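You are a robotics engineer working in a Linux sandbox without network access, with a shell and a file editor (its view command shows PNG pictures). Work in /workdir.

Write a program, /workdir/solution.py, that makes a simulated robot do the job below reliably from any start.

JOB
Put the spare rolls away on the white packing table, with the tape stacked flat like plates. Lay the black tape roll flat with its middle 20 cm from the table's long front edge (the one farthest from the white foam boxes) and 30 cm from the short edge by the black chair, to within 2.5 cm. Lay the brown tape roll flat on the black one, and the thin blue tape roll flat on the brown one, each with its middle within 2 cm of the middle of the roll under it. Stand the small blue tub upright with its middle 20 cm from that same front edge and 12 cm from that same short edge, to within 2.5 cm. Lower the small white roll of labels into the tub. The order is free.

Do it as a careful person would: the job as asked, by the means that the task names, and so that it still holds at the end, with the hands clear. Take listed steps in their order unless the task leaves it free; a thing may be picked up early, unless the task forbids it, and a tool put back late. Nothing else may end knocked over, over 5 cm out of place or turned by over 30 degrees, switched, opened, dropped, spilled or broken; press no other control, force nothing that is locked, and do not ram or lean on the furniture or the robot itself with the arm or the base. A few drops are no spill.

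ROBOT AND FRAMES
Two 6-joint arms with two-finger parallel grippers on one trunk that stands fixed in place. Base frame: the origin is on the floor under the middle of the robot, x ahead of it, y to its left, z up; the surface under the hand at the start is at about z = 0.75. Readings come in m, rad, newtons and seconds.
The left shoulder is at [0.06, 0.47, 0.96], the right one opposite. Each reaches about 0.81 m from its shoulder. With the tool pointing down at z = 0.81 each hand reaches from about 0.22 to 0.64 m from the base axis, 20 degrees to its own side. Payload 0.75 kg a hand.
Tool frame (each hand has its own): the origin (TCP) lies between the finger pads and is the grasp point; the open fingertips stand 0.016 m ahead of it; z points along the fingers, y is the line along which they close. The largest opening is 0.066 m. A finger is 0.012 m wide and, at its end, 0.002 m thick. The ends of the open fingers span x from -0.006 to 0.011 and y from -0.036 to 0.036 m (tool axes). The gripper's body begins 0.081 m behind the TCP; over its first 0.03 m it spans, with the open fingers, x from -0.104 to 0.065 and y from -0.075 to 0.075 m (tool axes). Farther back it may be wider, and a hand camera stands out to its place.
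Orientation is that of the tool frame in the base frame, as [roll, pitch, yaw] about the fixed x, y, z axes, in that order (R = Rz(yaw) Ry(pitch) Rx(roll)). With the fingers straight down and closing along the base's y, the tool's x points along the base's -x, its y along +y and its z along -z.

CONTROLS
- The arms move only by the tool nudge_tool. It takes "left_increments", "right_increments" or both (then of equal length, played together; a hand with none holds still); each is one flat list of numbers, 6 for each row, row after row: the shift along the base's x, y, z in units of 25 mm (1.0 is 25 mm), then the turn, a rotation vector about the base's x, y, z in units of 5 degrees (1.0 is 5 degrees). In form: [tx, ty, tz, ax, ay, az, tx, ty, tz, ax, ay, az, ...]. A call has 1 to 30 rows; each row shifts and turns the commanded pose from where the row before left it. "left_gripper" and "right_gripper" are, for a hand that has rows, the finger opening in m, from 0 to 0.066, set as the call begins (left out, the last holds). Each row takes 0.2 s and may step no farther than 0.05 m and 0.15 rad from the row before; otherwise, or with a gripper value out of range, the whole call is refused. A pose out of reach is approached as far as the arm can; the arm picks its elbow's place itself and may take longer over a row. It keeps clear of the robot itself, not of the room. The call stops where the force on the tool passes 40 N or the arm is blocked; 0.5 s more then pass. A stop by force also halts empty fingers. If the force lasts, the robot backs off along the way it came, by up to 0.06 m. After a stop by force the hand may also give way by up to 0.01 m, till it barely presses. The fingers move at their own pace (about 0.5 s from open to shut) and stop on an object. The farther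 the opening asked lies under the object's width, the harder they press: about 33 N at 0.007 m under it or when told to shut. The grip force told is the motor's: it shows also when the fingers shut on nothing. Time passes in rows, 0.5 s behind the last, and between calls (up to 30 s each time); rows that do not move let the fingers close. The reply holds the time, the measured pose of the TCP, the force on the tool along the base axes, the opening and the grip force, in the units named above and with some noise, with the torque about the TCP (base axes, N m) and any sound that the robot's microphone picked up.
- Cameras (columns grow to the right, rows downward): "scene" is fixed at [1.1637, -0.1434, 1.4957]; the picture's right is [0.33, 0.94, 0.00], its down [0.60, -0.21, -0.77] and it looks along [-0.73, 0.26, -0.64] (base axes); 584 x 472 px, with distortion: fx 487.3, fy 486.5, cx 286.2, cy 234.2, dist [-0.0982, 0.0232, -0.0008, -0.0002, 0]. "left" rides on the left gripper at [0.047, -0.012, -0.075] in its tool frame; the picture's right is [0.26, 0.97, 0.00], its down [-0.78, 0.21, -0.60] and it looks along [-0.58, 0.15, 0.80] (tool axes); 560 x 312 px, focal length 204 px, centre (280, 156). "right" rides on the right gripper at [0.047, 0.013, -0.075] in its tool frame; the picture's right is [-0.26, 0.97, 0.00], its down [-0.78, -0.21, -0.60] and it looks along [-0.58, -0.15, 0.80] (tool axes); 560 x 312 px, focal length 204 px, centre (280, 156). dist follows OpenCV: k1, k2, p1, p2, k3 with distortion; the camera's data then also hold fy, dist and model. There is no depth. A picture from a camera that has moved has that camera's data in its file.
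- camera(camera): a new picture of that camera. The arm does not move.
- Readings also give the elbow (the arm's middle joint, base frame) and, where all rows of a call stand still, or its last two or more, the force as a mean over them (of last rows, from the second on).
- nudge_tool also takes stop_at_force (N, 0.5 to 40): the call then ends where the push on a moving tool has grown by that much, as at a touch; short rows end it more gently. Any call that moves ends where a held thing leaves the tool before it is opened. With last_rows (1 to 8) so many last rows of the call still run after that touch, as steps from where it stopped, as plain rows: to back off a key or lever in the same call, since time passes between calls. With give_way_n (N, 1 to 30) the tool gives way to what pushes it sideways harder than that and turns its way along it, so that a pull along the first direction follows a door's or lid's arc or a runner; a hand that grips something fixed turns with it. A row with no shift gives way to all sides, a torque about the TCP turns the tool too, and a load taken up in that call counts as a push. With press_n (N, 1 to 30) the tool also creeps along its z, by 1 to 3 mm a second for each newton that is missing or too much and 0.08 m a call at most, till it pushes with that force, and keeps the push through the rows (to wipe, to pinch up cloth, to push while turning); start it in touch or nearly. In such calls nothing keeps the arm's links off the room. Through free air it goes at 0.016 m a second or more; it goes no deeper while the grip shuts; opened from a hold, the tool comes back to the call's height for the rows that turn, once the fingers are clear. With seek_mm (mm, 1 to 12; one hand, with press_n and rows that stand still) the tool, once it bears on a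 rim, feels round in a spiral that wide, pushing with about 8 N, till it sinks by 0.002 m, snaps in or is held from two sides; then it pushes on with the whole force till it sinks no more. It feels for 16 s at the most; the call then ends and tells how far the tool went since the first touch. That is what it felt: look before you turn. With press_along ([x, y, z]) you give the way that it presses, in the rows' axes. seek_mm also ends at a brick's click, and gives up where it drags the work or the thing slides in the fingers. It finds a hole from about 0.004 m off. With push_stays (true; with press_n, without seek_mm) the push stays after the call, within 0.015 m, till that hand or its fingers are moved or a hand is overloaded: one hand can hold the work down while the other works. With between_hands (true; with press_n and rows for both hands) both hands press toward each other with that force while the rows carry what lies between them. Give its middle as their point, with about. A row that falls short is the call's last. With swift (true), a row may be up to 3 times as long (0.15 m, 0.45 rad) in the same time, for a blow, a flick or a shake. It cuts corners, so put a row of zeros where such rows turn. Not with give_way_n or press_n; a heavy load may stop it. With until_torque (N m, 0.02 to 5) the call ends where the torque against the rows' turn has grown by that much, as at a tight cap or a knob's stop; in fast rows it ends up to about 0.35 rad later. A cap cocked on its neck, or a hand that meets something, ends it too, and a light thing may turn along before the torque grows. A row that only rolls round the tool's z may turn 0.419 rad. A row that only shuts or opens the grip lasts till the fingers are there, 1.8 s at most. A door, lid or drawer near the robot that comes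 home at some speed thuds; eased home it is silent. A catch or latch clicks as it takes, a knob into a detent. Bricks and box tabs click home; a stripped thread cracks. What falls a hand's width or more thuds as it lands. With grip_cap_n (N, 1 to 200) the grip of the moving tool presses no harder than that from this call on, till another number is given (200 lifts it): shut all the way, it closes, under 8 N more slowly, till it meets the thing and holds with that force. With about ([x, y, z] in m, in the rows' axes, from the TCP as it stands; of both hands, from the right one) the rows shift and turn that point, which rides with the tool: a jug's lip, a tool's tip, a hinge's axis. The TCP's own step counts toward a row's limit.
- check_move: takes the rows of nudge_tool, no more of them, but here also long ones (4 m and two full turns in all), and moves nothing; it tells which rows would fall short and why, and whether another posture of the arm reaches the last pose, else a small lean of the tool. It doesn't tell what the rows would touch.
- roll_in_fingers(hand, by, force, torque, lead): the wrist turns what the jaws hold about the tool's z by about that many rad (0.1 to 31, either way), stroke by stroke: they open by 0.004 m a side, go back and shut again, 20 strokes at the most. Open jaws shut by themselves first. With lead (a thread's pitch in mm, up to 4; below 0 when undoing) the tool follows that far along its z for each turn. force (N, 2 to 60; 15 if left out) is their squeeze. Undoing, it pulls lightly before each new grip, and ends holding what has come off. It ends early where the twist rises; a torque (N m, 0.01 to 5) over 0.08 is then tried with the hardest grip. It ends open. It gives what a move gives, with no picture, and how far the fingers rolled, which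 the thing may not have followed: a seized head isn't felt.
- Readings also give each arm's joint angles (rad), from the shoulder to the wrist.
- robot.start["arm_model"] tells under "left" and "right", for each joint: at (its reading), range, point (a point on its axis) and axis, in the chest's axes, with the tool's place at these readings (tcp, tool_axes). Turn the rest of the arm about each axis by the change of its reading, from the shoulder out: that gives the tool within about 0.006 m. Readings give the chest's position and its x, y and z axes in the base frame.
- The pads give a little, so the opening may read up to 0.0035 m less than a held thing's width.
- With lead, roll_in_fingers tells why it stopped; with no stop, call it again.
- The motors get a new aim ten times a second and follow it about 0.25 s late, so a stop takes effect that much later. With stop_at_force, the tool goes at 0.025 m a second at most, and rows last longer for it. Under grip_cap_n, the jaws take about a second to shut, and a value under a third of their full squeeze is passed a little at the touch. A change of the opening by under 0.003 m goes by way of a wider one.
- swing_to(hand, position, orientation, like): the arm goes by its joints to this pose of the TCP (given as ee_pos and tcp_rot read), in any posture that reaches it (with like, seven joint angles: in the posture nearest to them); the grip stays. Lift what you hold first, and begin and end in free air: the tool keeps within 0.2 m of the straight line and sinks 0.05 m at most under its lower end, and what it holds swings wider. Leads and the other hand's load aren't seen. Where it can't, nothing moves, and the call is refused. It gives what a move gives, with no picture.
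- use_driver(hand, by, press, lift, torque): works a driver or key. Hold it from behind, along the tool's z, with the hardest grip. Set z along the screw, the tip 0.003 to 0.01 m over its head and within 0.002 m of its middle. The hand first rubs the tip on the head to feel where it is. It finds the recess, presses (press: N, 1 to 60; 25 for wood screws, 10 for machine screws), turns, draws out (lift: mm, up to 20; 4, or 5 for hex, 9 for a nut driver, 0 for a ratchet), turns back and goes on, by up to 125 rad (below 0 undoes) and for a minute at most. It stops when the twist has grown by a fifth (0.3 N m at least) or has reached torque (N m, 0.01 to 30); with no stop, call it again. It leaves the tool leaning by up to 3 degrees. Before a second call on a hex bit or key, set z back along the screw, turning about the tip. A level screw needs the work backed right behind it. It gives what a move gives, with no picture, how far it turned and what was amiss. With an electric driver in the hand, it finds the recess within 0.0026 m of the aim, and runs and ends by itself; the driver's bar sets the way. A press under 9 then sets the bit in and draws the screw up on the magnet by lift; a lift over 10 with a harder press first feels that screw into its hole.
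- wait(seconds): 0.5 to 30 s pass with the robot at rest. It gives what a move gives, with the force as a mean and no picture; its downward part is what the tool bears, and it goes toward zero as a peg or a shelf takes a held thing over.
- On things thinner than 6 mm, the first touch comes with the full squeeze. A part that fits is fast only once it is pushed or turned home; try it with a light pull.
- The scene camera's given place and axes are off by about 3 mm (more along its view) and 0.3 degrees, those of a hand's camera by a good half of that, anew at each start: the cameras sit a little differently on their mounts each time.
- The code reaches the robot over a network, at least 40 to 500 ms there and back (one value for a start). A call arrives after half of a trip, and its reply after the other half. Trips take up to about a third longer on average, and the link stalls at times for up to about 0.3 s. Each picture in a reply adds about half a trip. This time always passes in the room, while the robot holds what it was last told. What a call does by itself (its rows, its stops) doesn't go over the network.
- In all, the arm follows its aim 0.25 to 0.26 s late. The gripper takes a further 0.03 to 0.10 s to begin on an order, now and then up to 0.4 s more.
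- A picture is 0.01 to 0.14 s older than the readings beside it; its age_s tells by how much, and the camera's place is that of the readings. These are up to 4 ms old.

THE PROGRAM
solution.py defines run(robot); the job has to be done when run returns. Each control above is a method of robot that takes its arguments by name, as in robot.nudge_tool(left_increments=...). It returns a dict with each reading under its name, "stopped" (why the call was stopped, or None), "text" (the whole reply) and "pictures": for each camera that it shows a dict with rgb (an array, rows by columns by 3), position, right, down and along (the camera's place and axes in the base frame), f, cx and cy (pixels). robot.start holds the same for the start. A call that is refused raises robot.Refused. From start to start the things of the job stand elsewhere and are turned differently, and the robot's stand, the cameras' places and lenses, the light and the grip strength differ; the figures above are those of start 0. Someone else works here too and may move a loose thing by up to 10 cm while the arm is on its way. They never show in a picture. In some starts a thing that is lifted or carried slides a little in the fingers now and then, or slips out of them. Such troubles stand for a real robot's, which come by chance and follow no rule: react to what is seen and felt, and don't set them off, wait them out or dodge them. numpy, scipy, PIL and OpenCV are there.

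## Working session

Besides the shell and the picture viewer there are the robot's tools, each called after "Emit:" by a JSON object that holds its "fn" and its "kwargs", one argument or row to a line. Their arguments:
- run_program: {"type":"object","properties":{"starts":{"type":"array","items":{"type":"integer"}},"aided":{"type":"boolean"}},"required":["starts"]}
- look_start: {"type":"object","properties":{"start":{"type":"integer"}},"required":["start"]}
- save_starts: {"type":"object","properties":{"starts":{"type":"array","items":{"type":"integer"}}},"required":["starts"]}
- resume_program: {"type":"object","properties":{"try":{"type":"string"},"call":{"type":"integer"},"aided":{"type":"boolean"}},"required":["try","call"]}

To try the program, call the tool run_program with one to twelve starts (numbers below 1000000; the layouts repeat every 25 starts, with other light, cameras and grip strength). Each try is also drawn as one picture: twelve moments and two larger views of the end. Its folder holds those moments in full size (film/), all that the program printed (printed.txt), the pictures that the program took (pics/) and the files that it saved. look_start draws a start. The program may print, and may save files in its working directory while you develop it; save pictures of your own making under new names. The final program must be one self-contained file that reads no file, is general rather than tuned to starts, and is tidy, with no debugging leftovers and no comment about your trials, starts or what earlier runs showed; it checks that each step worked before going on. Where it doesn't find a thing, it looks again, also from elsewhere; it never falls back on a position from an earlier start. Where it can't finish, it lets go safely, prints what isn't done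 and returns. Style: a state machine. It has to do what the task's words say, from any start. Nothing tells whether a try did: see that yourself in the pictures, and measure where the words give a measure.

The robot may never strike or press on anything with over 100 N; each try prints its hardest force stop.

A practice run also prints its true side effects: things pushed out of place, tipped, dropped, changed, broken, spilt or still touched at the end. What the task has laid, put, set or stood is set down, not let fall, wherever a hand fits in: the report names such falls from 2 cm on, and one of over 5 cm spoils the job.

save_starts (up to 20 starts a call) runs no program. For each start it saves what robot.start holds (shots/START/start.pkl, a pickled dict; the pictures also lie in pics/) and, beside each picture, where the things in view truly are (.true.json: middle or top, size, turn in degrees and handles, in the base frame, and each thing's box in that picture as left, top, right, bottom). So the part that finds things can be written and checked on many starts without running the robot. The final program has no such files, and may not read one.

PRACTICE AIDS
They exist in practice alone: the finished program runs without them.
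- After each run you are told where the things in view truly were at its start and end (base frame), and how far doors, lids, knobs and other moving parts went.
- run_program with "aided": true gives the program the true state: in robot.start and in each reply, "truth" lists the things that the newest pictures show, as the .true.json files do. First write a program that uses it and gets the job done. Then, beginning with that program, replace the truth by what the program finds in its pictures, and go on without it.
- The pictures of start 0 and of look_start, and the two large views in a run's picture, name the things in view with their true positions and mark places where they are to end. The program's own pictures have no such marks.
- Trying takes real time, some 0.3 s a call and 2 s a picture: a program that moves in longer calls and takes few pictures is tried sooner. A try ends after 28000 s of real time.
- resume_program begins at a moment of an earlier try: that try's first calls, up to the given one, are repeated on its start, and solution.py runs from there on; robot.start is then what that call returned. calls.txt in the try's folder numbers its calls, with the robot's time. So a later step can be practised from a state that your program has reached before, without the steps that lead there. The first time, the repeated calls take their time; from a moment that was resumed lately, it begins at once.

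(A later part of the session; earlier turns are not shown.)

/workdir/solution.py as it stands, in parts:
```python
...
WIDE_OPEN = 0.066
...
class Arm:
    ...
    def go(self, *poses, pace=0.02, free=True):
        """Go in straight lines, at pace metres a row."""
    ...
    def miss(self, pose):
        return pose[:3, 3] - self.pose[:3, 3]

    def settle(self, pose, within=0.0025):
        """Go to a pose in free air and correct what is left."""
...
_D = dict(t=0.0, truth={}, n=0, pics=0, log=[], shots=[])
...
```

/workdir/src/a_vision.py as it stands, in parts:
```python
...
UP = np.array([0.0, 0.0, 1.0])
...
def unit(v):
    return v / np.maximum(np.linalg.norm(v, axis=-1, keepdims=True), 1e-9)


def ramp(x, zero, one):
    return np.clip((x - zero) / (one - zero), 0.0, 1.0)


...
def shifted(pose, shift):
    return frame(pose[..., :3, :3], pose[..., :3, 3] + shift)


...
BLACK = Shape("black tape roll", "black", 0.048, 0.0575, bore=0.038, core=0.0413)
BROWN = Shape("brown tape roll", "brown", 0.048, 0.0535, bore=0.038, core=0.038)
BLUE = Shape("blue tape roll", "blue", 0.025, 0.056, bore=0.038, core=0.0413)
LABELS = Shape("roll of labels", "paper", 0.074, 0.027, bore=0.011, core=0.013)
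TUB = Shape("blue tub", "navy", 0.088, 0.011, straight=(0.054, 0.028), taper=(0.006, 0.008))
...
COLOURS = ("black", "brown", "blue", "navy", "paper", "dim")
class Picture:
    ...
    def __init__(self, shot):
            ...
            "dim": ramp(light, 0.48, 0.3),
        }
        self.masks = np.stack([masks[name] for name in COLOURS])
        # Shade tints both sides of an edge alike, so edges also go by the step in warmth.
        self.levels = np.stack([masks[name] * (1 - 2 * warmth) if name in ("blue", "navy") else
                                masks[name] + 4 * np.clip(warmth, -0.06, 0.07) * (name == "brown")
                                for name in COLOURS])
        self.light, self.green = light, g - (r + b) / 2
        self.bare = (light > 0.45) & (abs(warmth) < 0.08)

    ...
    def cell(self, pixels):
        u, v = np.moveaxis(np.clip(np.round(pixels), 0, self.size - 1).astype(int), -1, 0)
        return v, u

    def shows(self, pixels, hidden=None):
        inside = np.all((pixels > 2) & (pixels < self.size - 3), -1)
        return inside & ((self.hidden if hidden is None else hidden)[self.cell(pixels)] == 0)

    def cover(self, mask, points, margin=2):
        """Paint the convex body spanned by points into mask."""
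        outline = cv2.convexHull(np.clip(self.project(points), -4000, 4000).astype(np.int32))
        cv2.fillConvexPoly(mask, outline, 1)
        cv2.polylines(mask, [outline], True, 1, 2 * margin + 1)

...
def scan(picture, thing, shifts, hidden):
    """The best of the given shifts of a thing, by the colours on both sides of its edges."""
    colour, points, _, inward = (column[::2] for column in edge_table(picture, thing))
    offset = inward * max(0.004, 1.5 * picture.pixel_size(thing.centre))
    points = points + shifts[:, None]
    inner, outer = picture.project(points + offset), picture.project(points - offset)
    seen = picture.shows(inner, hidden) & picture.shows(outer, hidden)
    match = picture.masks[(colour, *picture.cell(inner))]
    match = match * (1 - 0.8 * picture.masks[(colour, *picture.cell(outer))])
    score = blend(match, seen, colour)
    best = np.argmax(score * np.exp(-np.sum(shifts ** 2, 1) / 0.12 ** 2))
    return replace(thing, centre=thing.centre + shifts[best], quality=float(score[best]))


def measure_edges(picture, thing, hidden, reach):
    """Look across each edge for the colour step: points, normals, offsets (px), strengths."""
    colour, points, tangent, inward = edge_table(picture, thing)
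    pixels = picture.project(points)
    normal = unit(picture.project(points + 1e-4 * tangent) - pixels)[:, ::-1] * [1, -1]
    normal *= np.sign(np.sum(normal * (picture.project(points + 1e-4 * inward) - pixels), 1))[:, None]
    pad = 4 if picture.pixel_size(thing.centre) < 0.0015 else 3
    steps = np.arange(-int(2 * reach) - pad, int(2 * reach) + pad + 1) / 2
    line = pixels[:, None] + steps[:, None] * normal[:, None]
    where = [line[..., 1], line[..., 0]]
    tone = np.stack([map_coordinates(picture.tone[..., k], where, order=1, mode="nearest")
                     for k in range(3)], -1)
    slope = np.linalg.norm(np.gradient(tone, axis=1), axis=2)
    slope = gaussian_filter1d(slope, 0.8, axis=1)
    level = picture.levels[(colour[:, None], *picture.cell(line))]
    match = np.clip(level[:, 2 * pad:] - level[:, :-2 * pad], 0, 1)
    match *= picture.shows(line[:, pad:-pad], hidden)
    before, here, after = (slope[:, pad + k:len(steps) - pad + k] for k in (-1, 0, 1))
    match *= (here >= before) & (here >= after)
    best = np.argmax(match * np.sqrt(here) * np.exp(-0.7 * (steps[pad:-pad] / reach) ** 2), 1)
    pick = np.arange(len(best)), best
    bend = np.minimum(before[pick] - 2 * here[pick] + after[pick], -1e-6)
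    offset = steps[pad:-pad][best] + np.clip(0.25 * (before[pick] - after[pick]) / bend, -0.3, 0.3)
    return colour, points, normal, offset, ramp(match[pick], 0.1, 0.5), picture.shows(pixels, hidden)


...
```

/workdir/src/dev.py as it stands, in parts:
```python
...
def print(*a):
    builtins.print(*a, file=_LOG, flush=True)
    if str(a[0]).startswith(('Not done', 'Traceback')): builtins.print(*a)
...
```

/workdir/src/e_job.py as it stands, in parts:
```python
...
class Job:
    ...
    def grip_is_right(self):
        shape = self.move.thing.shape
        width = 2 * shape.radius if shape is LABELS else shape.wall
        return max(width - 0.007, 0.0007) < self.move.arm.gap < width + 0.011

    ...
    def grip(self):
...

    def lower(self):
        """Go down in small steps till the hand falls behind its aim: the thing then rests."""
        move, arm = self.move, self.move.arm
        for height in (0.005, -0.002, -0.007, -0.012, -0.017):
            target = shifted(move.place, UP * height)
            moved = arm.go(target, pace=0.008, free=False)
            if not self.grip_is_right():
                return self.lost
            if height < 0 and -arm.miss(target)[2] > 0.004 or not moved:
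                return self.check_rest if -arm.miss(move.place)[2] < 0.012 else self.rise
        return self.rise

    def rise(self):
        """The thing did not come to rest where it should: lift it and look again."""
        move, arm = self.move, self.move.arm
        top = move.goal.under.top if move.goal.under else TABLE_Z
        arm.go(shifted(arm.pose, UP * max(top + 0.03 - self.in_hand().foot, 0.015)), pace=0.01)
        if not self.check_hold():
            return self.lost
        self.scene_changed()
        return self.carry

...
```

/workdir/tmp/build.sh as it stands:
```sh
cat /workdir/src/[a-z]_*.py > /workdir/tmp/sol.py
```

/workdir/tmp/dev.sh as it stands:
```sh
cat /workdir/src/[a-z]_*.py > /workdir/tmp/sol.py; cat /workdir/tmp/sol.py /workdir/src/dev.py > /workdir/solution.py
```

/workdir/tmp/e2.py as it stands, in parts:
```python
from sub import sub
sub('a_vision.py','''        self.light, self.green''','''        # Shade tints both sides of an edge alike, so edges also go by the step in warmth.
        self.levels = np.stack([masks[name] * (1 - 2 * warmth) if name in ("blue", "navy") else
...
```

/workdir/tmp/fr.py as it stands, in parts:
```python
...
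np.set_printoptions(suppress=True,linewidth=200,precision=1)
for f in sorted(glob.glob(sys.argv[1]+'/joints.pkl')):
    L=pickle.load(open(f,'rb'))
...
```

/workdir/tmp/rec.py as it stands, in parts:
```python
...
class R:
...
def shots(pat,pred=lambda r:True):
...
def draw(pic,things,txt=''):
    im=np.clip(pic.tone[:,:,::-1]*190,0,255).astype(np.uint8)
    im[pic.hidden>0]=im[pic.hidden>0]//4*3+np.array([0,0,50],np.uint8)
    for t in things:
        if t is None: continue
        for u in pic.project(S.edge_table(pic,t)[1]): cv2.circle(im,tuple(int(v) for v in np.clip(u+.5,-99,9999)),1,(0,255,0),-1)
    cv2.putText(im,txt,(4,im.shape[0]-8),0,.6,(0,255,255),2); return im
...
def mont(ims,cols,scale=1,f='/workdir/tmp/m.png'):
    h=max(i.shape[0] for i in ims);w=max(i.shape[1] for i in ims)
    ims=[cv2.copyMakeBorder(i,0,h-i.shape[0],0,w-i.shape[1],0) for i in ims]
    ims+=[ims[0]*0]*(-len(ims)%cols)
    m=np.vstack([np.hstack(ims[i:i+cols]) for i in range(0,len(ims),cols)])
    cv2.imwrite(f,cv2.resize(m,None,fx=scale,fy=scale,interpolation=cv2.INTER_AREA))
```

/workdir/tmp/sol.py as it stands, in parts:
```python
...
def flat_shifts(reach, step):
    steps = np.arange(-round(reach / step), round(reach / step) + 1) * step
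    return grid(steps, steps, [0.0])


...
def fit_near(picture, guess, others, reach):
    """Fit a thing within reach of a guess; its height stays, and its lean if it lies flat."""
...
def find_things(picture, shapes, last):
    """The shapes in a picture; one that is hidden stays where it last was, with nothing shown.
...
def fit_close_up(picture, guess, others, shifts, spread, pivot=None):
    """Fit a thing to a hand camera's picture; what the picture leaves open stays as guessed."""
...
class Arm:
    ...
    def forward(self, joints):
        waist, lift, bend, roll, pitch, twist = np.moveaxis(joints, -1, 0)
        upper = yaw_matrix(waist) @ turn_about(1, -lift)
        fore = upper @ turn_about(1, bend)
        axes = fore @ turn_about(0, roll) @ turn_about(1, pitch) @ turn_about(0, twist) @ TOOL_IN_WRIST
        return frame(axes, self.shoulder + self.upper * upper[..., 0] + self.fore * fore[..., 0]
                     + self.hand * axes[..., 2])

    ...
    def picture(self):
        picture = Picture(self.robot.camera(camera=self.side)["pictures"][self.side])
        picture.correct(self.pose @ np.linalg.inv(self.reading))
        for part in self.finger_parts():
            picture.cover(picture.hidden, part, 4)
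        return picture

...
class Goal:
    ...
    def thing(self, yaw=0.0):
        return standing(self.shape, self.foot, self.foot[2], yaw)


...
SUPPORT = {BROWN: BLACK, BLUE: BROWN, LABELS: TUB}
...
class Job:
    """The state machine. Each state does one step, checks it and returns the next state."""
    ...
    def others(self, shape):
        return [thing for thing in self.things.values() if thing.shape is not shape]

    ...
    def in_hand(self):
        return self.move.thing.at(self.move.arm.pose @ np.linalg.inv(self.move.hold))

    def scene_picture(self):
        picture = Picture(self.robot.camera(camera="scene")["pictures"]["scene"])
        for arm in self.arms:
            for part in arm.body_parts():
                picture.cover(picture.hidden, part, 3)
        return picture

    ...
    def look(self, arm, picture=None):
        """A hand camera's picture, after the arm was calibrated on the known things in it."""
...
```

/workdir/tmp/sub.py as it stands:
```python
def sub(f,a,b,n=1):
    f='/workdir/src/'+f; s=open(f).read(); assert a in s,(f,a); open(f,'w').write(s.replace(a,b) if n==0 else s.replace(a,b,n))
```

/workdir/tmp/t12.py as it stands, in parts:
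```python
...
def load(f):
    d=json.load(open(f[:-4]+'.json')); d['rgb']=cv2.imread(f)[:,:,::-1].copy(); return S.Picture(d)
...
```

```bash
cd /workdir && sed -n '1,34p' runs/009_start115/log.txt | cut -c1-150 | sed -e 's/ tl0//g; s/ l0//g' | grep -v calib; echo; for r in 108 110 115 112; do echo == $r; grep -B3 -E '^[0-9]+s #[0-9]+ (withdraw|lost)' runs/009_start$r/log.txt | grep -A1 -B2 -E 'None|hold.*False|contact' | cut -c1-170; done
```

```text
0s #0 survey
     go#2 miss [-0.2  0.4 -2.2] F [ 0.  11.6  7. ] gap 66.3 
     go#4 miss [ 1.6 -0.3  1.4] F [-0.8  0.2  6.6] gap 66.1 
     find#5 black q0.91 s1.00 [ 4.7  4.6 -0. ] | brown q0.80 s0.98 [ 4.8  9.1 -0. ] | blue q0.92 s1.00 [2.1 4.8 0.5] | navy q0.77
14s #5 choose
    black tape roll left final cost 0.01 tilt 0 [313.7 236.6 774. ] [391.8  51.6 750. ]
14s #5 approach
     go#8 miss [ 5.7 -2.3 -1. ] F [ 1.9 -3.   6.9] gap 46.1 
     find#9 navy q0.78 s1.00 [ 2.5  4.3 -0. ] | blue q0.92 s1.00 [2.1 4.8 0.5] | black q0.83 s0.78 [ 4.7  4.5 -0. ] []
28s #9 descend
     locate#10 black q0.87 s0.63 [1.9 3.7 0.2] [-2.8 -1.   0.2]
     go#11 miss [2.4 0.5 1.2] F [-10.2   9.3   2.6] gap 46.1 
     go#12 miss [-1.1 -0.2  1.1] F [-12.4   8.7   1.3] gap 46.1 
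     locate#13 black q0.91 s0.50 [1.8 4.1 0. ] [-2.9 -0.5  0. ]
     go#14 miss [ 1.1 -0.7  0.3] F [ 3.6 -2.9  6.2] gap 46.1 contact?
     go#15 miss [ 1.9 -0.3  0.8] F [-10.4   8.5   2.4] gap 46.1 
     locate#16 black q0.77 s0.39 [1.5 4.5 0.2] [-3.2 -0.2  0.2]
37s #16 grip
40s #17 lift
     go#18 miss [-2.2  1.2 -0.1] F [ -1.6   1.3 -13.8] gap 17.2 
     hold#19 True [0.69, 0.69, 0.73, 0.68] black q0.73 s0.29 [ 1.4  4.7 -0.1] [ -0.  -46.7   6.7] [ 0.2 -0.3] gap 17.2
41s #19 carry
     go#20 miss [ 4.7 -1.7 10.6] F [-15.1  17.8   0.8] gap 17.2 
46s #20 align
     hold#21 True [0.68, 0.68, 0.68, 0.69] black q0.69 s0.29 l1 [ 2.3  4.8 -0.9] tl1 [ -0.1 -46.8   7.4] [ 0.1 -0.4] gap 17.2
     find#22 paper q0.95 s1.00 [ 5.4  7.4 -0. ] | navy q0.73 s0.80 [ 2.4  4.2 -0. ] | blue q0.93 s1.00 [2.1 4.9 0.5] []
     go#23 miss [-2.6  0.6  0. ] F [-5.2  5.2  2. ] gap 17.0 
     go#24 miss [ 2.2 -0.6  2.2] F [ 16.8 -18.4  -9.3] gap 17.0 
     go#25 miss [ 2.4 -0.   2.8] F [ 18.4 -20.   -9.1] gap 17.0 
     go#26 miss [-3.  -2.6 -0.2] F [ -0.6  -0.2 -11.4] gap 17.0 
54s #26 lower

== 108
     go#25 miss [-1.7  2.2 -8.4] F [-2.5  3.   9.5] gap 19.6 contact?
43s #25 check_rest
--
45s #27 withdraw
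--
     go#56 miss [-2.4  2.7 -7.4] F [ 3.2 -4.  13.5] gap 16.4 contact?
91s #56 check_rest
--
92s #58 withdraw
--
     go#85 miss [-1.5  0.7 -4.7] F [ 1.4 -1.8  7.8] gap 2.6 contact?
132s #85 check_rest
--
134s #86 withdraw
--
     go#113 miss [-2.5 -4.8 -7.6] F [-9.  -9.3  8.6] gap 52.8 contact?
178s #113 check_rest
--
     go#125 miss [ 1.2  1.6 -0.4] F [-17.   12.1   2.5] gap 46.2 
     calib [] [-0.  -0.1 -0.1  0.7  0.8 -1.7] [1.8 1.4]
     locate#126 None 
202s #126 withdraw
--
     go#156 miss [ 1.   0.5 -6.8] F [-0.1  0.9  9.3] gap 15.3 contact?
245s #156 check_rest
== 110
     go#26 miss [ 0.6  0.7 -6.5] F [-6.9  5.3 11.9] gap 19.2 contact?
43s #26 check_rest
--
45s #28 withdraw
--
     go#55 miss [-2.   0.5 -7.9] F [ 3.2 -3.  15.1] gap 16.7 contact?
85s #55 check_rest
--
87s #57 withdraw
--
     go#81 miss [-0.5 -2.1 -5. ] F [-11.2  -7.    7.5] gap 2.6 contact?
121s #81 check_rest
--
144s #92 descend
     calib ['brown 0.88 10'] [ 1.  -0.2 -0.  -2.6 -2.3 -1.8] [-7.1  4. ]
     locate#93 None 
144s #93 withdraw
--
168s #104 descend
     calib [] [ 1.  -0.2 -0.  -2.6 -2.3 -1.8] [-7.1  4. ]
     locate#105 None 
168s #105 withdraw
--
     go#130 miss [ 1.9 -0.6 -5. ] F [ -8.6 -10.1   5.5] gap 53.1 contact?
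210s #130 check_rest
--
212s #131 withdraw
--
     go#156 miss [ 0.2  2.2 -7.2] F [-1.4  2.  13.5] gap 17.5 contact?
249s #156 check_rest
== 115
     go#28 miss [-0.   1.6 -6.4] F [-15.7  16.3   1.7] gap 17.0 contact?
56s #28 check_rest
--
     go#44 miss [-0.1  0.7 -0.3] F [-10.2  26.5   0.2] gap 44.1 
     calib ['navy 0.92 7'] [-0.1 -0.3  0.2  0.5 -0.1  2.5] [5.  7.1]
     locate#45 None 
90s #45 withdraw
--
     go#72 miss [ 0.2  0.3 -5.9] F [-13.7 -20.3  -0.4] gap 16.7 contact?
143s #72 check_rest
--
146s #74 withdraw
--
     go#101 miss [-0.8 -0.9 -6.4] F [ 2.8  0.5 11.6] gap 2.5 contact?
192s #101 check_rest
--
194s #102 withdraw
--
     go#128 miss [-1.2 -2.4 -8.1] F [-9.5 -8.6 11.3] gap 52.6 contact?
243s #128 check_rest
--
245s #129 withdraw
--
     go#157 miss [-0.9  1.6 -6.7] F [ 10.8 -11.9  15.4] gap 15.3 contact?
292s #157 check_rest
== 112
     go#11 miss [-0.   1.2  1.5] F [-9.2  6.9  2.8] gap 46.3 
     calib [] [ 0.1  0.1  0.  -1.4 -1.2  0.5] [-4.1  5.5]
     locate#12 None 
28s #12 withdraw
--
     go#38 miss [-0.4  0.7 -7.5] F [ 4.6 -5.2 15.8] gap 17.5 contact?
61s #38 check_rest
--
63s #40 withdraw
--
     go#68 miss [-0.2  0.5 -7.5] F [ 1.5 -1.9 17.8] gap 16.9 contact?
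101s #68 check_rest
--
102s #70 withdraw
--
     go#96 miss [ 0.3  1.1 -6.7] F [-4.   2.5  8.2] gap 2.6 contact?
138s #96 check_rest
--
139s #97 withdraw
--
     go#124 miss [-1.5  0.8 -8.2] F [-11.8  20.4   6.3] gap 52.8 contact?
179s #124 check_rest
--
208s #142 lift
     go#143 miss [-1.7  0.4 -1.6] F [ 3.9 -0.5 -7.3] gap 0.1 
     hold#144 False [0.05, 0.83, 0.73, 0.88] blue q0.88 s0.48 l2 [-2.5  8.1 -0.3] tl0 [ 11.7 -51.8  38.5] [-11.2   1.1] gap 0.1
209s #144 lost
211s #145 withdraw
--
     go#170 miss [-0.3  1.6 -6.6] F [ 4.5 -5.3 14.1] gap 15.2 contact?
247s #170 check_rest
```

```bash
cd /workdir && sed -n '35,44p' runs/009_start115/log.txt | cut -c1-170| sed -e 's/ tl0//g; s/ l0//g'; cd tmp && cat > t23.py <<'E'
from rec import *
import sys,re
ims=[]; want=set()
for f in glob.glob('/workdir/runs/'+sys.argv[1]+'/log.txt'):
    want|={(f.split('/')[-2],int(n)) for n in re.findall(r'locate#(\d+) None',open(f).read())}
for r,job in shots(sys.argv[1],lambda r:(r['run'],r['n']) in want):
    arm=job.move.arm; p=job.look(arm) if not arm.nsight else arm.picture(); sh=job.move.thing.shape if r['state']=='descend' else S.SUPPORT[job.held]; k=job.things[sh]
    d=(k.centre-r['truth'][sh.name]['centre'])*1000
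    f=S.fit_close_up(p,k,job.others(sh),S.flat_shifts(.02,.004),S.RESTING)
    print(r['run'],r['n'],r['state'],sh.name,'off',d,'q %.2f'%f.quality,np.array(r['truth'][sh.name]['centre']).tolist())
    if np.linalg.norm(d)<25: ims.append(draw(p,[f],f"{r['run'][4:]} {r['n']}"))
if ims: mont(ims,2,1)
E
python t23.py '009*'
```

```text
     go#27 miss [ 1.1  2.1 -5.3] F [ 3.8 -5.   4.3] gap 17.0 contact?
     go#28 miss [-0.   1.6 -6.4] F [-15.7  16.3   1.7] gap 17.0 contact?
56s #28 check_rest
56s #29 release
59s #30 withdraw
     go#31 miss [-2.1  2.8 -6.5] F [-1.2  2.1 -9.1] gap 46.1 
61s #31 survey
     go#32 miss [-1.5  0.1 -1.9] F [-21.7  23.4 -10.3] gap 46.1 
     go#35 miss [1.6 1.4 3.7] F [1.4 0.7 7.7] gap 46.1 
     find#36 black q0.90 s1.00 [ 3.5  7.4 -0. ] | brown q0.80 s0.98 [ 4.7  9.1 -0. ] | blue q0.92 s1.00 [2.1 4.9 0.5] | navy q0.78 s1.00 [ 2.5  4.
009_start108 126 descend blue tape roll off [64.4 68.   0.5] q 0.05 [0.509, 0.051, 0.762]
009_start110 93 descend roll of labels off [-3.5  5.9 -0. ] q 0.34 [0.25, 0.088, 0.787]
009_start110 105 descend roll of labels off [-3.5  5.9 -0. ] q 0.10 [0.25, 0.088, 0.787]
009_start112 12 descend black tape roll off [-60.7 -75.5   0. ] q 0.04 [0.374, 0.356, 0.774]
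009_start115 45 descend brown tape roll off [-23.3  92.1  -0. ] q 0.04 [0.297, -0.187, 0.774]
```

View /workdir/tmp/m.png

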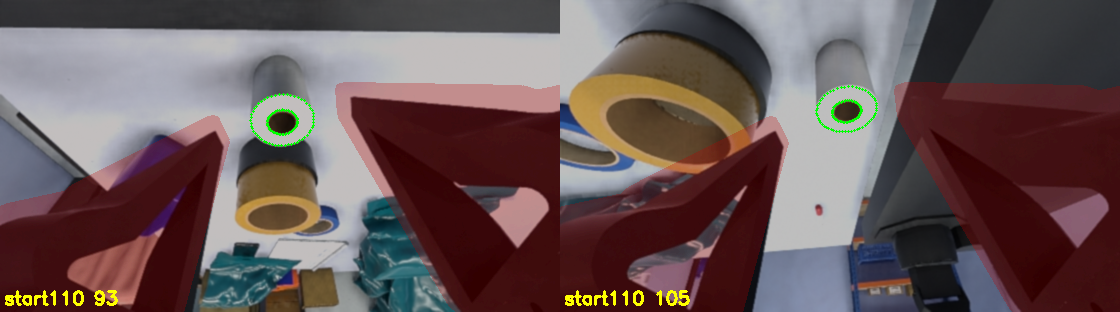

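```bash
cd /workdir && grep -E 'calib|^    [a-z]' runs/009_start110/log.txt | sed -n '9,22p' | cut -c1-150; grep -E 'calib' runs/009_start115/log.txt | head -5 | cut -c1-150
```

```text
     calib [] [-0.7 -0.2  0.2  3.7  0.3  2.9] [-3.3  1.2]
    blue tub right final cost 0.22 tilt 11 [534.8 -78.7 794. ] [382.1 -84.1 750. ]
     calib ['navy 0.93 11'] [ 0.6  0.1 -0.1 -1.4 -1.  -1.3] [-1.6  4.7]
     calib [] [ 0.6  0.1 -0.1 -1.4 -1.  -1.3] [-1.6  4.7]
     calib [] [ 0.6  0.1 -0.1 -1.4 -1.  -1.3] [-1.6  4.7]
    roll of labels right final cost 1.18 tilt 10 [246.5  93.9 787. ] [378.6 -80.1 754. ]
     calib ['brown 0.88 10'] [ 1.  -0.2 -0.  -2.6 -2.3 -1.8] [-7.1  4. ]
    roll of labels right final cost 1.43 tilt 20 [246.5  93.9 787. ] [378.7 -80.1 754. ]
     calib [] [ 1.  -0.2 -0.  -2.6 -2.3 -1.8] [-7.1  4. ]
    roll of labels right final cost 1.77 tilt 10 [246.5  93.9 787. ] [378.8 -80.2 754. ]
     calib ['brown 0.80 1', 'navy 0.90 9'] [ 1.1 -0.3  0.  -3.  -2.4 -1.3] [-8.6  5.7]
     calib ['brown 0.88 2'] [ 1.1 -0.4  0.  -3.1 -2.5 -1.2] [-8.9  5.8]
     calib ['brown 0.81 2'] [ 1.  -0.4  0.  -3.2 -2.5 -1.2] [-9.  6.]
     calib [] [ 1.  -0.4  0.  -3.2 -2.5 -1.2] [-9.  6.]
     calib ['blue 0.93 6', 'black 0.88 8'] [ 0.  -0.2  0.2  0.3  0.1  1.7] [2.8 2.5]
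     calib ['blue 0.93 1', 'black 0.93 4'] [ 0.1 -0.2  0.2  0.3  0.   1.9] [3.  3.2]
     calib ['blue 0.91 0', 'black 0.87 4'] [ 0.1 -0.3  0.2  0.3 -0.   2. ] [3.2 3.4]
     calib ['paper 0.93 8', 'navy 0.92 8', 'brown 0.90 6'] [ 0.1 -0.2  0.2  0.4 -0.1  2.7] [4.7 6. ]
     calib ['navy 0.92 7'] [-0.1 -0.3  0.2  0.5 -0.1  2.5] [5.  7.1]
```

```bash
cd /workdir/tmp && cat > t24.py <<'E'
from rec import *
import sys
prev=None
for r,job in shots(sys.argv[1],lambda r:r['state'] in('check_rest','survey','align')):
    if r['state']=='align' and r['cam']!='scene': al=(job.held,job.in_hand().centre-r['truth'][job.held.name]['centre'])
    if r['state']=='check_rest':
        p=job.scene_picture(); m=job.move; s=S.fit_near(p,m.goal.thing(),job.others(job.held),.025)
        prev=(r,job.held,job.in_hand().centre,s,m.goal.foot)
    elif r['state']=='survey' and prev:
        q,sh,ih,s,foot=prev; prev=None
        F=S.find_things(job.scene_picture(),S.SHAPES,job.things); t0,t1=(np.array(x['truth'][sh.name]['centre']) for x in (q,r)); cam=F[sh].centre-t1
        f=lambda v:'%5.1f %5.1f'%tuple(v[:2]*1000)
        print(r['run'][4:],sh.colour[:4].ljust(5),'align est',f(al[1]-cam),'| hand-goal',f(ih-foot),'| true-hand',f(t0+cam-ih),'| release',f(t1-t0),'| scene err',f(s.centre-t0-cam),'q%.2f s%.2f'%(s.quality,s.shown))
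E
python t24.py '009*'; python - <<'E'
import sys; sys.path.insert(0,'/workdir/tmp')
from rec import *
for r,job in shots('009_start110',lambda r:r['n']==105):
    im=cv2.imdecode(r['shot']['rgb'],1); print(im[92:100:2,262:268].reshape(-1,3).tolist()[:8], im[150,250:256].tolist(), np.percentile(im.reshape(-1,3),[70,90,99,100],axis=0))
E
```

```text
start108 blac  align est   1.3   1.0 | hand-goal   1.9  -2.4 | true-hand  -2.1   1.3 | release   1.0   0.0 | scene err  21.8  13.6 q0.48 s0.12
start108 brow  align est  -1.5   0.2 | hand-goal   2.6  -2.9 | true-hand   0.6  -0.7 | release   0.0   0.0 | scene err   0.0  -1.1 q0.78 s0.06
start108 blue  align est  -0.4   0.5 | hand-goal  -1.1  -0.5 | true-hand   1.3  -0.5 | release   0.0   0.0 | scene err  -0.3   0.2 q0.74 s0.05
start110 blac  align est   2.0   3.0 | hand-goal  -0.6  -0.6 | true-hand  -2.5  -2.0 | release   0.0   0.0 | scene err  -0.3   0.2 q0.55 s0.11
start110 brow  align est  -1.2   0.3 | hand-goal   2.1  -0.6 | true-hand   0.7  -1.0 | release   0.0   0.0 | scene err  -0.6   0.5 q0.79 s0.50
start110 blue  align est  -0.6   1.4 | hand-goal  -0.0  -2.5 | true-hand   0.3  -0.7 | release   0.0   0.0 | scene err   0.2  -0.0 q0.94 s0.53
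start111 blac  align est  -5.7  -4.4 | hand-goal   1.2   0.3 | true-hand   4.7   4.5 | release   1.0   1.0 | scene err  18.0  -0.3 q0.49 s0.13
start111 brow  align est  -0.2  -2.2 | hand-goal   1.5  -2.9 | true-hand   0.3   0.9 | release   0.0   0.0 | scene err  -1.4  -0.2 q0.71 s0.08
start111 blue  align est   0.5  -1.1 | hand-goal   2.2  -1.3 | true-hand   0.6   0.8 | release   0.0   0.0 | scene err  -0.3   0.1 q0.77 s0.06
start112 blac  align est  -1.2   2.0 | hand-goal   0.5  -0.9 | true-hand   0.9  -0.7 | release   0.0   0.0 | scene err  -0.1  -0.3 q0.84 s0.65
start112 brow  align est  -1.3   0.2 | hand-goal  -0.0  -0.6 | true-hand   0.7  -0.2 | release   0.0   0.0 | scene err   0.0  -0.7 q0.62 s0.56
start112 blue  align est   1.0   0.7 | hand-goal   0.1  -1.6 | true-hand  -0.3  -0.7 | release   0.0   0.0 | scene err  -0.0  -0.3 q0.92 s0.57
start113 blac  align est   1.6   0.7 | hand-goal  -0.2   0.7 | true-hand  -2.5  -0.1 | release   0.0   0.0 | scene err  -0.1   0.5 q0.95 s0.80
start113 brow  align est  -1.6  -1.0 | hand-goal   1.7  -1.0 | true-hand   1.3  -0.2 | release   0.0   0.0 | scene err  -1.0  -1.4 q0.73 s0.27
start113 blue  align est  -0.6   0.4 | hand-goal   1.8   0.9 | true-hand   1.2  -0.1 | release   0.0   0.0 | scene err  -0.3  -0.5 q0.87 s0.35
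start114 blac  align est   2.9   2.2 | hand-goal   0.1   0.7 | true-hand  -3.6  -0.6 | release   0.0   0.0 | scene err   0.5   0.3 q0.79 s0.15
start114 brow  align est   1.5  -0.7 | hand-goal   1.9  -0.8 | true-hand  -1.6   0.5 | release   0.0   0.0 | scene err  -1.6   1.1 q0.58 s0.50
start114 blue  align est   1.3  -0.9 | hand-goal   0.5  -1.9 | true-hand   0.1   1.4 | release   0.0   0.0 | scene err   0.1   0.3 q0.92 s0.35
start115 blac  align est  -1.1  -2.5 | hand-goal  -0.0  -1.4 | true-hand   1.7   3.3 | release   8.0  -4.0 | scene err  -0.7  -7.0 q0.66 s0.23
start115 brow  align est  -4.6   1.1 | hand-goal  -0.1  -0.2 | true-hand   4.4  -2.6 | release   0.0   0.0 | scene err  -3.3  -6.9 q0.80 s0.37
start115 blue  align est  -0.2   0.3 | hand-goal   1.1  -1.6 | true-hand   2.0   0.6 | release   0.0   0.0 | scene err  -0.9   0.6 q0.74 s0.19
start116 blac  align est  -4.4   0.3 | hand-goal   1.7  -2.6 | true-hand   3.4   1.4 | release   0.0   0.0 | scene err  -0.4   0.8 q0.75 s0.58
start116 brow  align est   2.9  -0.4 | hand-goal   3.5   2.5 | true-hand  -3.1   0.1 | release   1.0   0.0 | scene err   2.7  -5.2 q0.53 s0.19
start116 blue  align est  -3.1  -0.1 | hand-goal   1.3  -0.4 | true-hand   2.5   0.2 | release   0.0   0.0 | scene err  -0.5   0.5 q0.84 s0.40
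[[158, 160, 166], [159, 159, 165], [157, 158, 163], [161, 161, 165], [207, 207, 209], [255, 255, 255], [156, 157, 162], [189, 190, 192]] [[255, 255, 255], [255, 255, 255], [255, 255, 255], [255, 254, 255], [254, 254, 254], [255, 255, 255]] [[158. 164. 157.]
 [251. 250. 254.]
 [255. 255. 255.]
 [255. 255. 255.]]
```

```bash
cd /workdir/tmp && cat > t25.py <<'E'
from rec import *
import sys
for f in sorted(glob.glob('/workdir/runs/'+sys.argv[1]+'/joints.pkl')):
    L=pickle.load(open(f,'rb')); D=pickle.load(open(f.replace('joints','shots'),'rb')); job=S.Job(R(D['start'])); o=[]
    for a,b in zip(L,L[1:]):
        if a[0]==b[0] and not a[1] and b[1] and b[11]-a[11]>.008:
            arm=job.arms[a[0]=='right']; d=(arm.forward(b[3])-arm.forward(a[8]))[:3,3]*1000; o.append(str(d.round(0).astype(int)))
    print(f.split('/')[-2][4:],*o)
E
python t25.py '00[89]*'; sed -n '28,31p' ../runs/009_start115/calls.txt
```

```text
start100 [ 1 -1 -1] [-1 -1 -4] [ 0 -2 -2] [1 2 0] [ -2   2 -13]
start101 [-2  0 -5] [-1  1 -3] [-1 -1 -5] [ 2  2 -3] [-1  1 -3]
start102 [ 1 -2  0] [-1 -1 -4] [-1  0 -3] [-2 -2 -3] [ 2 -2  0]
start104 [ 1 -1 -2] [-1  1 -5] [-1 -1 -5] [ 0  0 -3] [ 0  1 -4]
start105 [-2  2 -6] [-2  0 -6] [ 0  1 -3] [ 0 -1 -4] [-2  2 -6]
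start106 [-1  1 -4] [-1  0 -4] [-1  0 -1] [ 1 -1 -5] [-1  0 -4]
start107 [-1  1 -6] [ 1  2 -1] [-1  0 -4] [ 0  1 -2] [ 0  1 -5]
start108 [ 0  0 -2] [-1  0 -4] [-2 -1 -4] [ 1  0 -2]
start108 [ 0  0 -2] [ 0  1 -4] [-1  0 -2] [1 3 0] [-1  0 -3]
start110 [-1  0 -5] [0 1 0] [ 2  1 -1] [-1  1 -1] [-1  0 -6]
start111 [-1  1 -6] [-1  3 -5] [-2  1 -4] [-1  0 -1] [-1  1 -7]
start112 [-1  1 -3] [-1  1 -5] [-1  1 -4] [ 0 -1 -4] [-1  1 -4]
start113 [-1  1 -5] [-1  0 -4] [-1  1 -6] [ 0 -3  3] [-3 -1 -5]
start114 [-1  0 -2] [-1  1 -5] [-1 -1 -5] [ 0  1 -2] [ 1  2 -5]
start115 [ 1 -1  1] [ 0 -1 -4] [-3 -1 -5] [ 1  1 -2] [-1  0 -3]
start116 [-1  2 -5] [1 2 0] [0 0 0] [ 1  2 -2] [-1  3 -5]
28 56.2 s nudge_tool
29 56.6 s camera
30 58.7 s nudge_tool
31 60.6 s nudge_tool
```

```bash
cd /workdir/tmp && cat > e5.py <<'E'
from sub import sub
sub('a_vision.py','''        self.bare = ''','''        self.glare = cv2.erode((rgb.min(2) > 240).astype(np.uint8), np.ones((5, 5), np.uint8)) > 0
        self.bare = ''')
sub('a_vision.py','''    def cover(self, mask''','''    def washes_out(self, pixels, colour):
        """Where an edge of white paper is lost in an overexposed patch."""
        return self.glare[self.cell(pixels)] & (colour == COLOURS.index("paper"))

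    def cover(self, mask''')
sub('a_vision.py','''    seen = picture.shows(inner, hidden) & picture.shows(outer, hidden)
''','''    seen = picture.shows(inner, hidden) & picture.shows(outer, hidden)
    seen &= ~picture.washes_out((inner + outer) / 2, colour)
''')
sub('a_vision.py','''    return colour, points, normal, offset, ramp(match[pick], 0.1, 0.5), picture.shows(pixels, hidden)
''','''    seen = picture.shows(pixels, hidden) & ~picture.washes_out(pixels, colour)
    return colour, points, normal, offset, ramp(match[pick], 0.1, 0.5), seen
''')
s=open('/workdir/src/e_job.py').read()
i,j=s.index('    def lower(self)'),s.index('    def rise(self)')
s=s[:i]+'''    def lower(self):
        """Go down in steps till the hand no longer follows: the thing then rests."""
        move, arm = self.move, self.move.arm
        above = -arm.miss(move.place)[2]
        for height in [*np.arange(above - 0.03, 0.015, -0.03), 0.005, -0.002, -0.008, -0.014, -0.02]:
            moved = arm.go(shifted(move.place, UP * height), pace=0.008, free=False)
            if not self.grip_is_right():
                return self.lost
            before, above = above, -arm.miss(move.place)[2]
            if not moved or above - height > 0.014 or (height < -0.005 and before - above < 0.003):
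                return self.check_rest if above < 0.009 else self.rise
        return self.rise

'''+s[j:]
open('/workdir/src/e_job.py','w').write(s)
E
python e5.py && sh build.sh && python t23.py '009_start110' && python t14.py '009*' | grep -e paper -e navy; cat > ../src/scen.py <<'E'

# ======================================================== development scenarios (the robot itself upsets things)
_SC = {(0.32, 0.118): ('drop', LABELS, 0.0, 'repick'), (0.27, 0.158): ('drop', BROWN, 0.06, ''), (0.301, 0.14): ('drop', BLUE, 0.065, ''),
       (0.276, 0.186): ('drop', LABELS, 0.045, ''), (0.317, 0.122): ('lean', TUB, 0, ''), (0.311, 0.3): ('drop', BROWN, 0.085, ''),
       (0.287, 0.176): ('drop', BLUE, 0.09, ''), (0.249, 0.19): ('drop', LABELS, 0.06, '')}
def _sc():
    if 'sc' not in _D:
        c = _D['truth'][BLACK]['centre']; _D['sc'] = _SC.get((c[0], c[1])); print('SCENARIO', _D['sc'] and (_D['sc'][0], _D['sc'][1].name, *_D['sc'][2:]))
    return _D['sc']
_lower = Job.lower
def lower(s):
    sc = _sc()
    if sc and sc[0] == 'drop' and s.held is sc[1]:
        _D['sc'] = None; m = s.move; a = m.arm
        way = unit((m.thing.centre - m.goal.foot) * [1, 1, 0])
        if s.held is LABELS: way = m.goal.under.axes[:, 1] * np.sign(m.goal.under.axes[:, 1] @ way)
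        a.settle(shifted(a.pose, way * sc[2] + 0.008 * UP)); top = a.pose; a.grip(WIDE_OPEN); a.grip(WIDE_OPEN)
        if sc[3] == 'repick':
            a.go(m.place, pace=0.01); a.settle(m.place); a.grip(0.0); print('repick gap', a.gap); a.go(shifted(m.place, 0.04 * UP), pace=0.01)
            return _lower(s)
        return s.lost
    return _lower(s)
Job.lower = lower
_grasps = grasps
def grasps(shape):
    e, h, c = _grasps(shape); sc = _sc()
    if sc and sc[0] == 'lean' and shape is sc[1]:
        c = c + 20 * (np.abs(e - h).max((1, 2)) < 0.4)
    return e, h, c
E
sh dev.sh; cat ../src/scen.py >> ../solution.py; python -c "import ast;ast.parse(open('/workdir/solution.py').read())"; ls ../src
```

```text
009_start110 93 descend roll of labels off [-3.5  5.9 -0. ] q 0.34 [0.25, 0.088, 0.787]
009_start110 105 descend roll of labels off [-3.5  5.9 -0. ] q 0.14 [0.25, 0.088, 0.787]
('navy', 'at') 8 true min/10%/med 0.43 0.68 0.85 decoy max/med 0.46 0.09 move med/max 3.6 10.1
('navy', 'far') 8 true min/10%/med 0.34 0.62 0.87 decoy max/med 0.23 0.04 move med/max 2.4 8.3
('navy', 'mid') 8 true min/10%/med 0.77 0.81 0.89 decoy max/med 0.38 0.04 move med/max 2.7 11.3
('paper', 'at') 9 true min/10%/med 0.45 0.77 0.87 decoy max/med 0.28 0.04 move med/max 2.0 2.6
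('paper', 'far') 11 true min/10%/med 0.14 0.34 0.91 decoy max/med 0.03 0.02 move med/max 3.2 12.3
('paper', 'mid') 9 true min/10%/med 0.62 0.86 0.94 decoy max/med 0.05 0.03 move med/max 1.8 2.7
a_vision.py
b_scene.py
c_arm.py
d_plan.py
dev.py
e_job.py
scen.py
```

Emit:
{"fn": "run_program", "kwargs": {
  "starts": [200,201,202,204,205],
  "aided": true
}}

```text
start 200: the program ran to its end; ended at 211 s after 152 calls; force stops 0; side effects: none; picture: runs/010_start200/film.png
truly, at the start (base frame, m): duct tape middle [0.32, 0.118, 0.774], turned 5.0 degrees; front packing table strip top [0.365, 0.247, 0.75], turned -90.0 degrees; packing tape roll middle [0.292, -0.143, 0.774], turned 92.0 degrees; masking tape middle [0.589, 0.04, 0.762], turned -173.0 degrees; blue tub middle [0.615, -0.132, 0.794], turned -90.0 degrees; label roll middle [0.311, -0.018, 0.787], turned 172.0 degrees
truly, at the end (base frame, m): duct tape middle [0.438, -0.053, 0.774], turned 6.0 degrees; front packing table strip top [0.365, 0.247, 0.75], turned -90.0 degrees; packing tape roll middle [0.441, -0.054, 0.822], turned 82.0 degrees; masking tape middle [0.441, -0.054, 0.858], turned -172.0 degrees; blue tub middle [0.443, -0.229, 0.794], turned -42.0 degrees; label roll middle [0.44, -0.228, 0.791], turned 172.0 degrees

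start 201: the program ran to its end; ended at 340 s after 190 calls; force stops 0; side effects: none; picture: runs/010_start201/film.png
truly, at the start (base frame, m): duct tape middle [0.27, 0.158, 0.774], turned 96.0 degrees; front packing table strip top [0.315, 0.347, 0.75], turned -90.0 degrees; packing tape roll middle [0.267, -0.124, 0.774], turned -25.0 degrees; masking tape middle [0.573, 0.122, 0.762], turned 28.0 degrees; blue tub middle [0.605, -0.176, 0.794], turned -90.0 degrees; label roll middle [0.266, 0.023, 0.787], turned 113.0 degrees
truly, at the end (base frame, m): duct tape middle [0.398, 0.044, 0.774], turned 93.0 degrees; front packing table strip top [0.315, 0.347, 0.75], turned -90.0 degrees; packing tape roll middle [0.402, 0.049, 0.822], turned -157.0 degrees; masking tape middle [0.408, 0.047, 0.858], turned 8.0 degrees; blue tub middle [0.391, -0.142, 0.794], turned -48.0 degrees; label roll middle [0.391, -0.139, 0.791], turned 94.0 degrees; kitchen scale tare button middle [0.155, -1.014, 0.839], slid to -0.0 (shut 0.0, open 0.002); marker pen middle [0.282, 0.5, 0.759], turned -90.0 degrees; crossed-out label middle [-0.009, -1.02, 0.821], turned -90.0 degrees; shipping label middle [-0.063, -1.02, 0.821], turned -90.0 degrees; label backing sheet middle [-0.09, -1.02, 0.82], turned -90.0 degrees; shipping label middle [-0.117, -1.02, 0.821], turned -90.0 degrees; left grey cupboard door middle [0.073, -0.927, 0.65], turned to 0.0 degrees (shut 0.0, open 108.0)
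truly, parts that move: left grey cupboard door turns from 0 (shut) to 108 (open) degrees: 0 at the start, 0 to 0 on the way, 0 at the end; kitchen scale tare button slides from 0 (shut) to 2 (open) mm: -0 at the start, -0 to -0 on the way, -0 at the end

start 202: the program ran to its end; ended at 327 s after 220 calls; force stops 0; side effects: none; picture: runs/010_start202/film.png
truly, at the start (base frame, m): duct tape middle [0.301, 0.14, 0.774], turned -81.0 degrees; front packing table strip top [0.315, 0.297, 0.75], turned -90.0 degrees; packing tape roll middle [0.27, -0.15, 0.774], turned -90.0 degrees; masking tape middle [0.543, 0.098, 0.762], turned -19.0 degrees; blue tub middle [0.644, -0.188, 0.794], turned -90.0 degrees; label roll middle [0.257, 0.014, 0.787], turned -16.0 degrees; blue tray top [0.644, -0.188, 0.754], turned -90.0 degrees
truly, at the end (base frame, m): duct tape middle [0.394, -0.006, 0.774], turned -64.0 degrees; front packing table strip top [0.315, 0.297, 0.75], turned -90.0 degrees; packing tape roll middle [0.393, -0.006, 0.822], turned -111.0 degrees; masking tape middle [0.397, -0.005, 0.858], turned 111.0 degrees; blue tub middle [0.394, -0.188, 0.794], turned -38.0 degrees; label roll middle [0.396, -0.186, 0.791], turned 13.0 degrees; marker pen middle [0.3, 0.45, 0.759], turned -90.0 degrees; kitchen scale tare button middle [0.155, -1.064, 0.839], slid to -0.0 (shut 0.0, open 0.002); crossed-out label middle [-0.009, -1.07, 0.821], turned -90.0 degrees
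truly, parts that move: kitchen scale tare button slides from 0 (shut) to 2 (open) mm: -0 at the start, -0 to -0 on the way, -0 at the end

start 204: the program ran to its end; ended at 291 s after 165 calls; force stops 0; side effects: label roll was dropped, not set down; picture: runs/010_start204/film.png
truly, at the start (base frame, m): duct tape middle [0.276, 0.186, 0.774], turned -85.0 degrees; front packing table strip top [0.315, 0.347, 0.75], turned -90.0 degrees; packing tape roll middle [0.24, -0.11, 0.774], turned -7.0 degrees; masking tape middle [0.585, 0.131, 0.762], turned -73.0 degrees; blue tub middle [0.556, -0.095, 0.794], turned -90.0 degrees; label roll middle [0.246, 0.055, 0.787], turned 152.0 degrees; marker pen middle [0.286, 0.5, 0.759], turned -90.0 degrees
truly, at the end (base frame, m): duct tape middle [0.39, 0.04, 0.774], turned -100.0 degrees; front packing table strip top [0.315, 0.347, 0.75], turned -90.0 degrees; packing tape roll middle [0.391, 0.035, 0.822], turned -56.0 degrees; masking tape middle [0.395, 0.034, 0.858], turned -104.0 degrees; blue tub middle [0.39, -0.139, 0.794], turned -51.0 degrees; label roll middle [0.458, -0.079, 0.777], turned 128.0 degrees; marker pen middle [0.286, 0.5, 0.759], turned -90.0 degrees; kitchen scale tare button middle [0.155, -1.014, 0.839], slid to -0.0 (shut 0.0, open 0.002); crossed-out label middle [-0.009, -1.02, 0.821], turned -90.0 degrees; shipping label middle [-0.063, -1.02, 0.821], turned -90.0 degrees; label backing sheet middle [-0.09, -1.02, 0.82], turned -90.0 degrees; shipping label middle [-0.117, -1.02, 0.821], turned -90.0 degrees; left grey cupboard door middle [0.073, -0.927, 0.65], turned to 0.0 degrees (shut 0.0, open 108.0)
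truly, parts that move: left grey cupboard door turns from 0 (shut) to 108 (open) degrees: 0 at the start, 0 to 0 on the way, 0 at the end; kitchen scale tare button slides from 0 (shut) to 2 (open) mm: -0 at the start, -0 to -0 on the way, -0 at the end
Not done: the roll of labels is not in its place.

start 205: the program ran to its end; ended at 221 s after 145 calls; force stops 0; side effects: none; picture: runs/010_start205/film.png
truly, at the start (base frame, m): duct tape middle [0.317, 0.122, 0.774], turned 90.0 degrees; front packing table strip top [0.315, 0.297, 0.75], turned -90.0 degrees; packing tape roll middle [0.261, -0.172, 0.774], turned 147.0 degrees; masking tape middle [0.581, 0.071, 0.762], turned 148.0 degrees; blue tub middle [0.629, -0.153, 0.794], turned -90.0 degrees; label roll middle [0.258, -0.028, 0.787], turned 81.0 degrees; marker pen middle [0.323, 0.45, 0.759], turned -90.0 degrees
truly, at the end (base frame, m): duct tape middle [0.393, -0.01, 0.774], turned 100.0 degrees; front packing table strip top [0.315, 0.297, 0.75], turned -90.0 degrees; packing tape roll middle [0.393, -0.01, 0.822], turned 146.0 degrees; masking tape middle [0.395, -0.012, 0.858], turned 116.0 degrees; blue tub middle [0.392, -0.182, 0.794], turned -60.0 degrees; label roll middle [0.395, -0.182, 0.791], turned 51.0 degrees; blue tray top [0.392, -0.182, 0.754], turned -60.0 degrees; kitchen scale tare button middle [0.155, -1.064, 0.839], slid to -0.0 (shut 0.0, open 0.002); marker pen middle [0.323, 0.45, 0.759], turned -90.0 degrees; crossed-out label middle [-0.009, -1.07, 0.821], turned -90.0 degrees
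truly, parts that move: kitchen scale tare button slides from 0 (shut) to 2 (open) mm: -0 at the start, -0 to -0 on the way, -0 at the end
```

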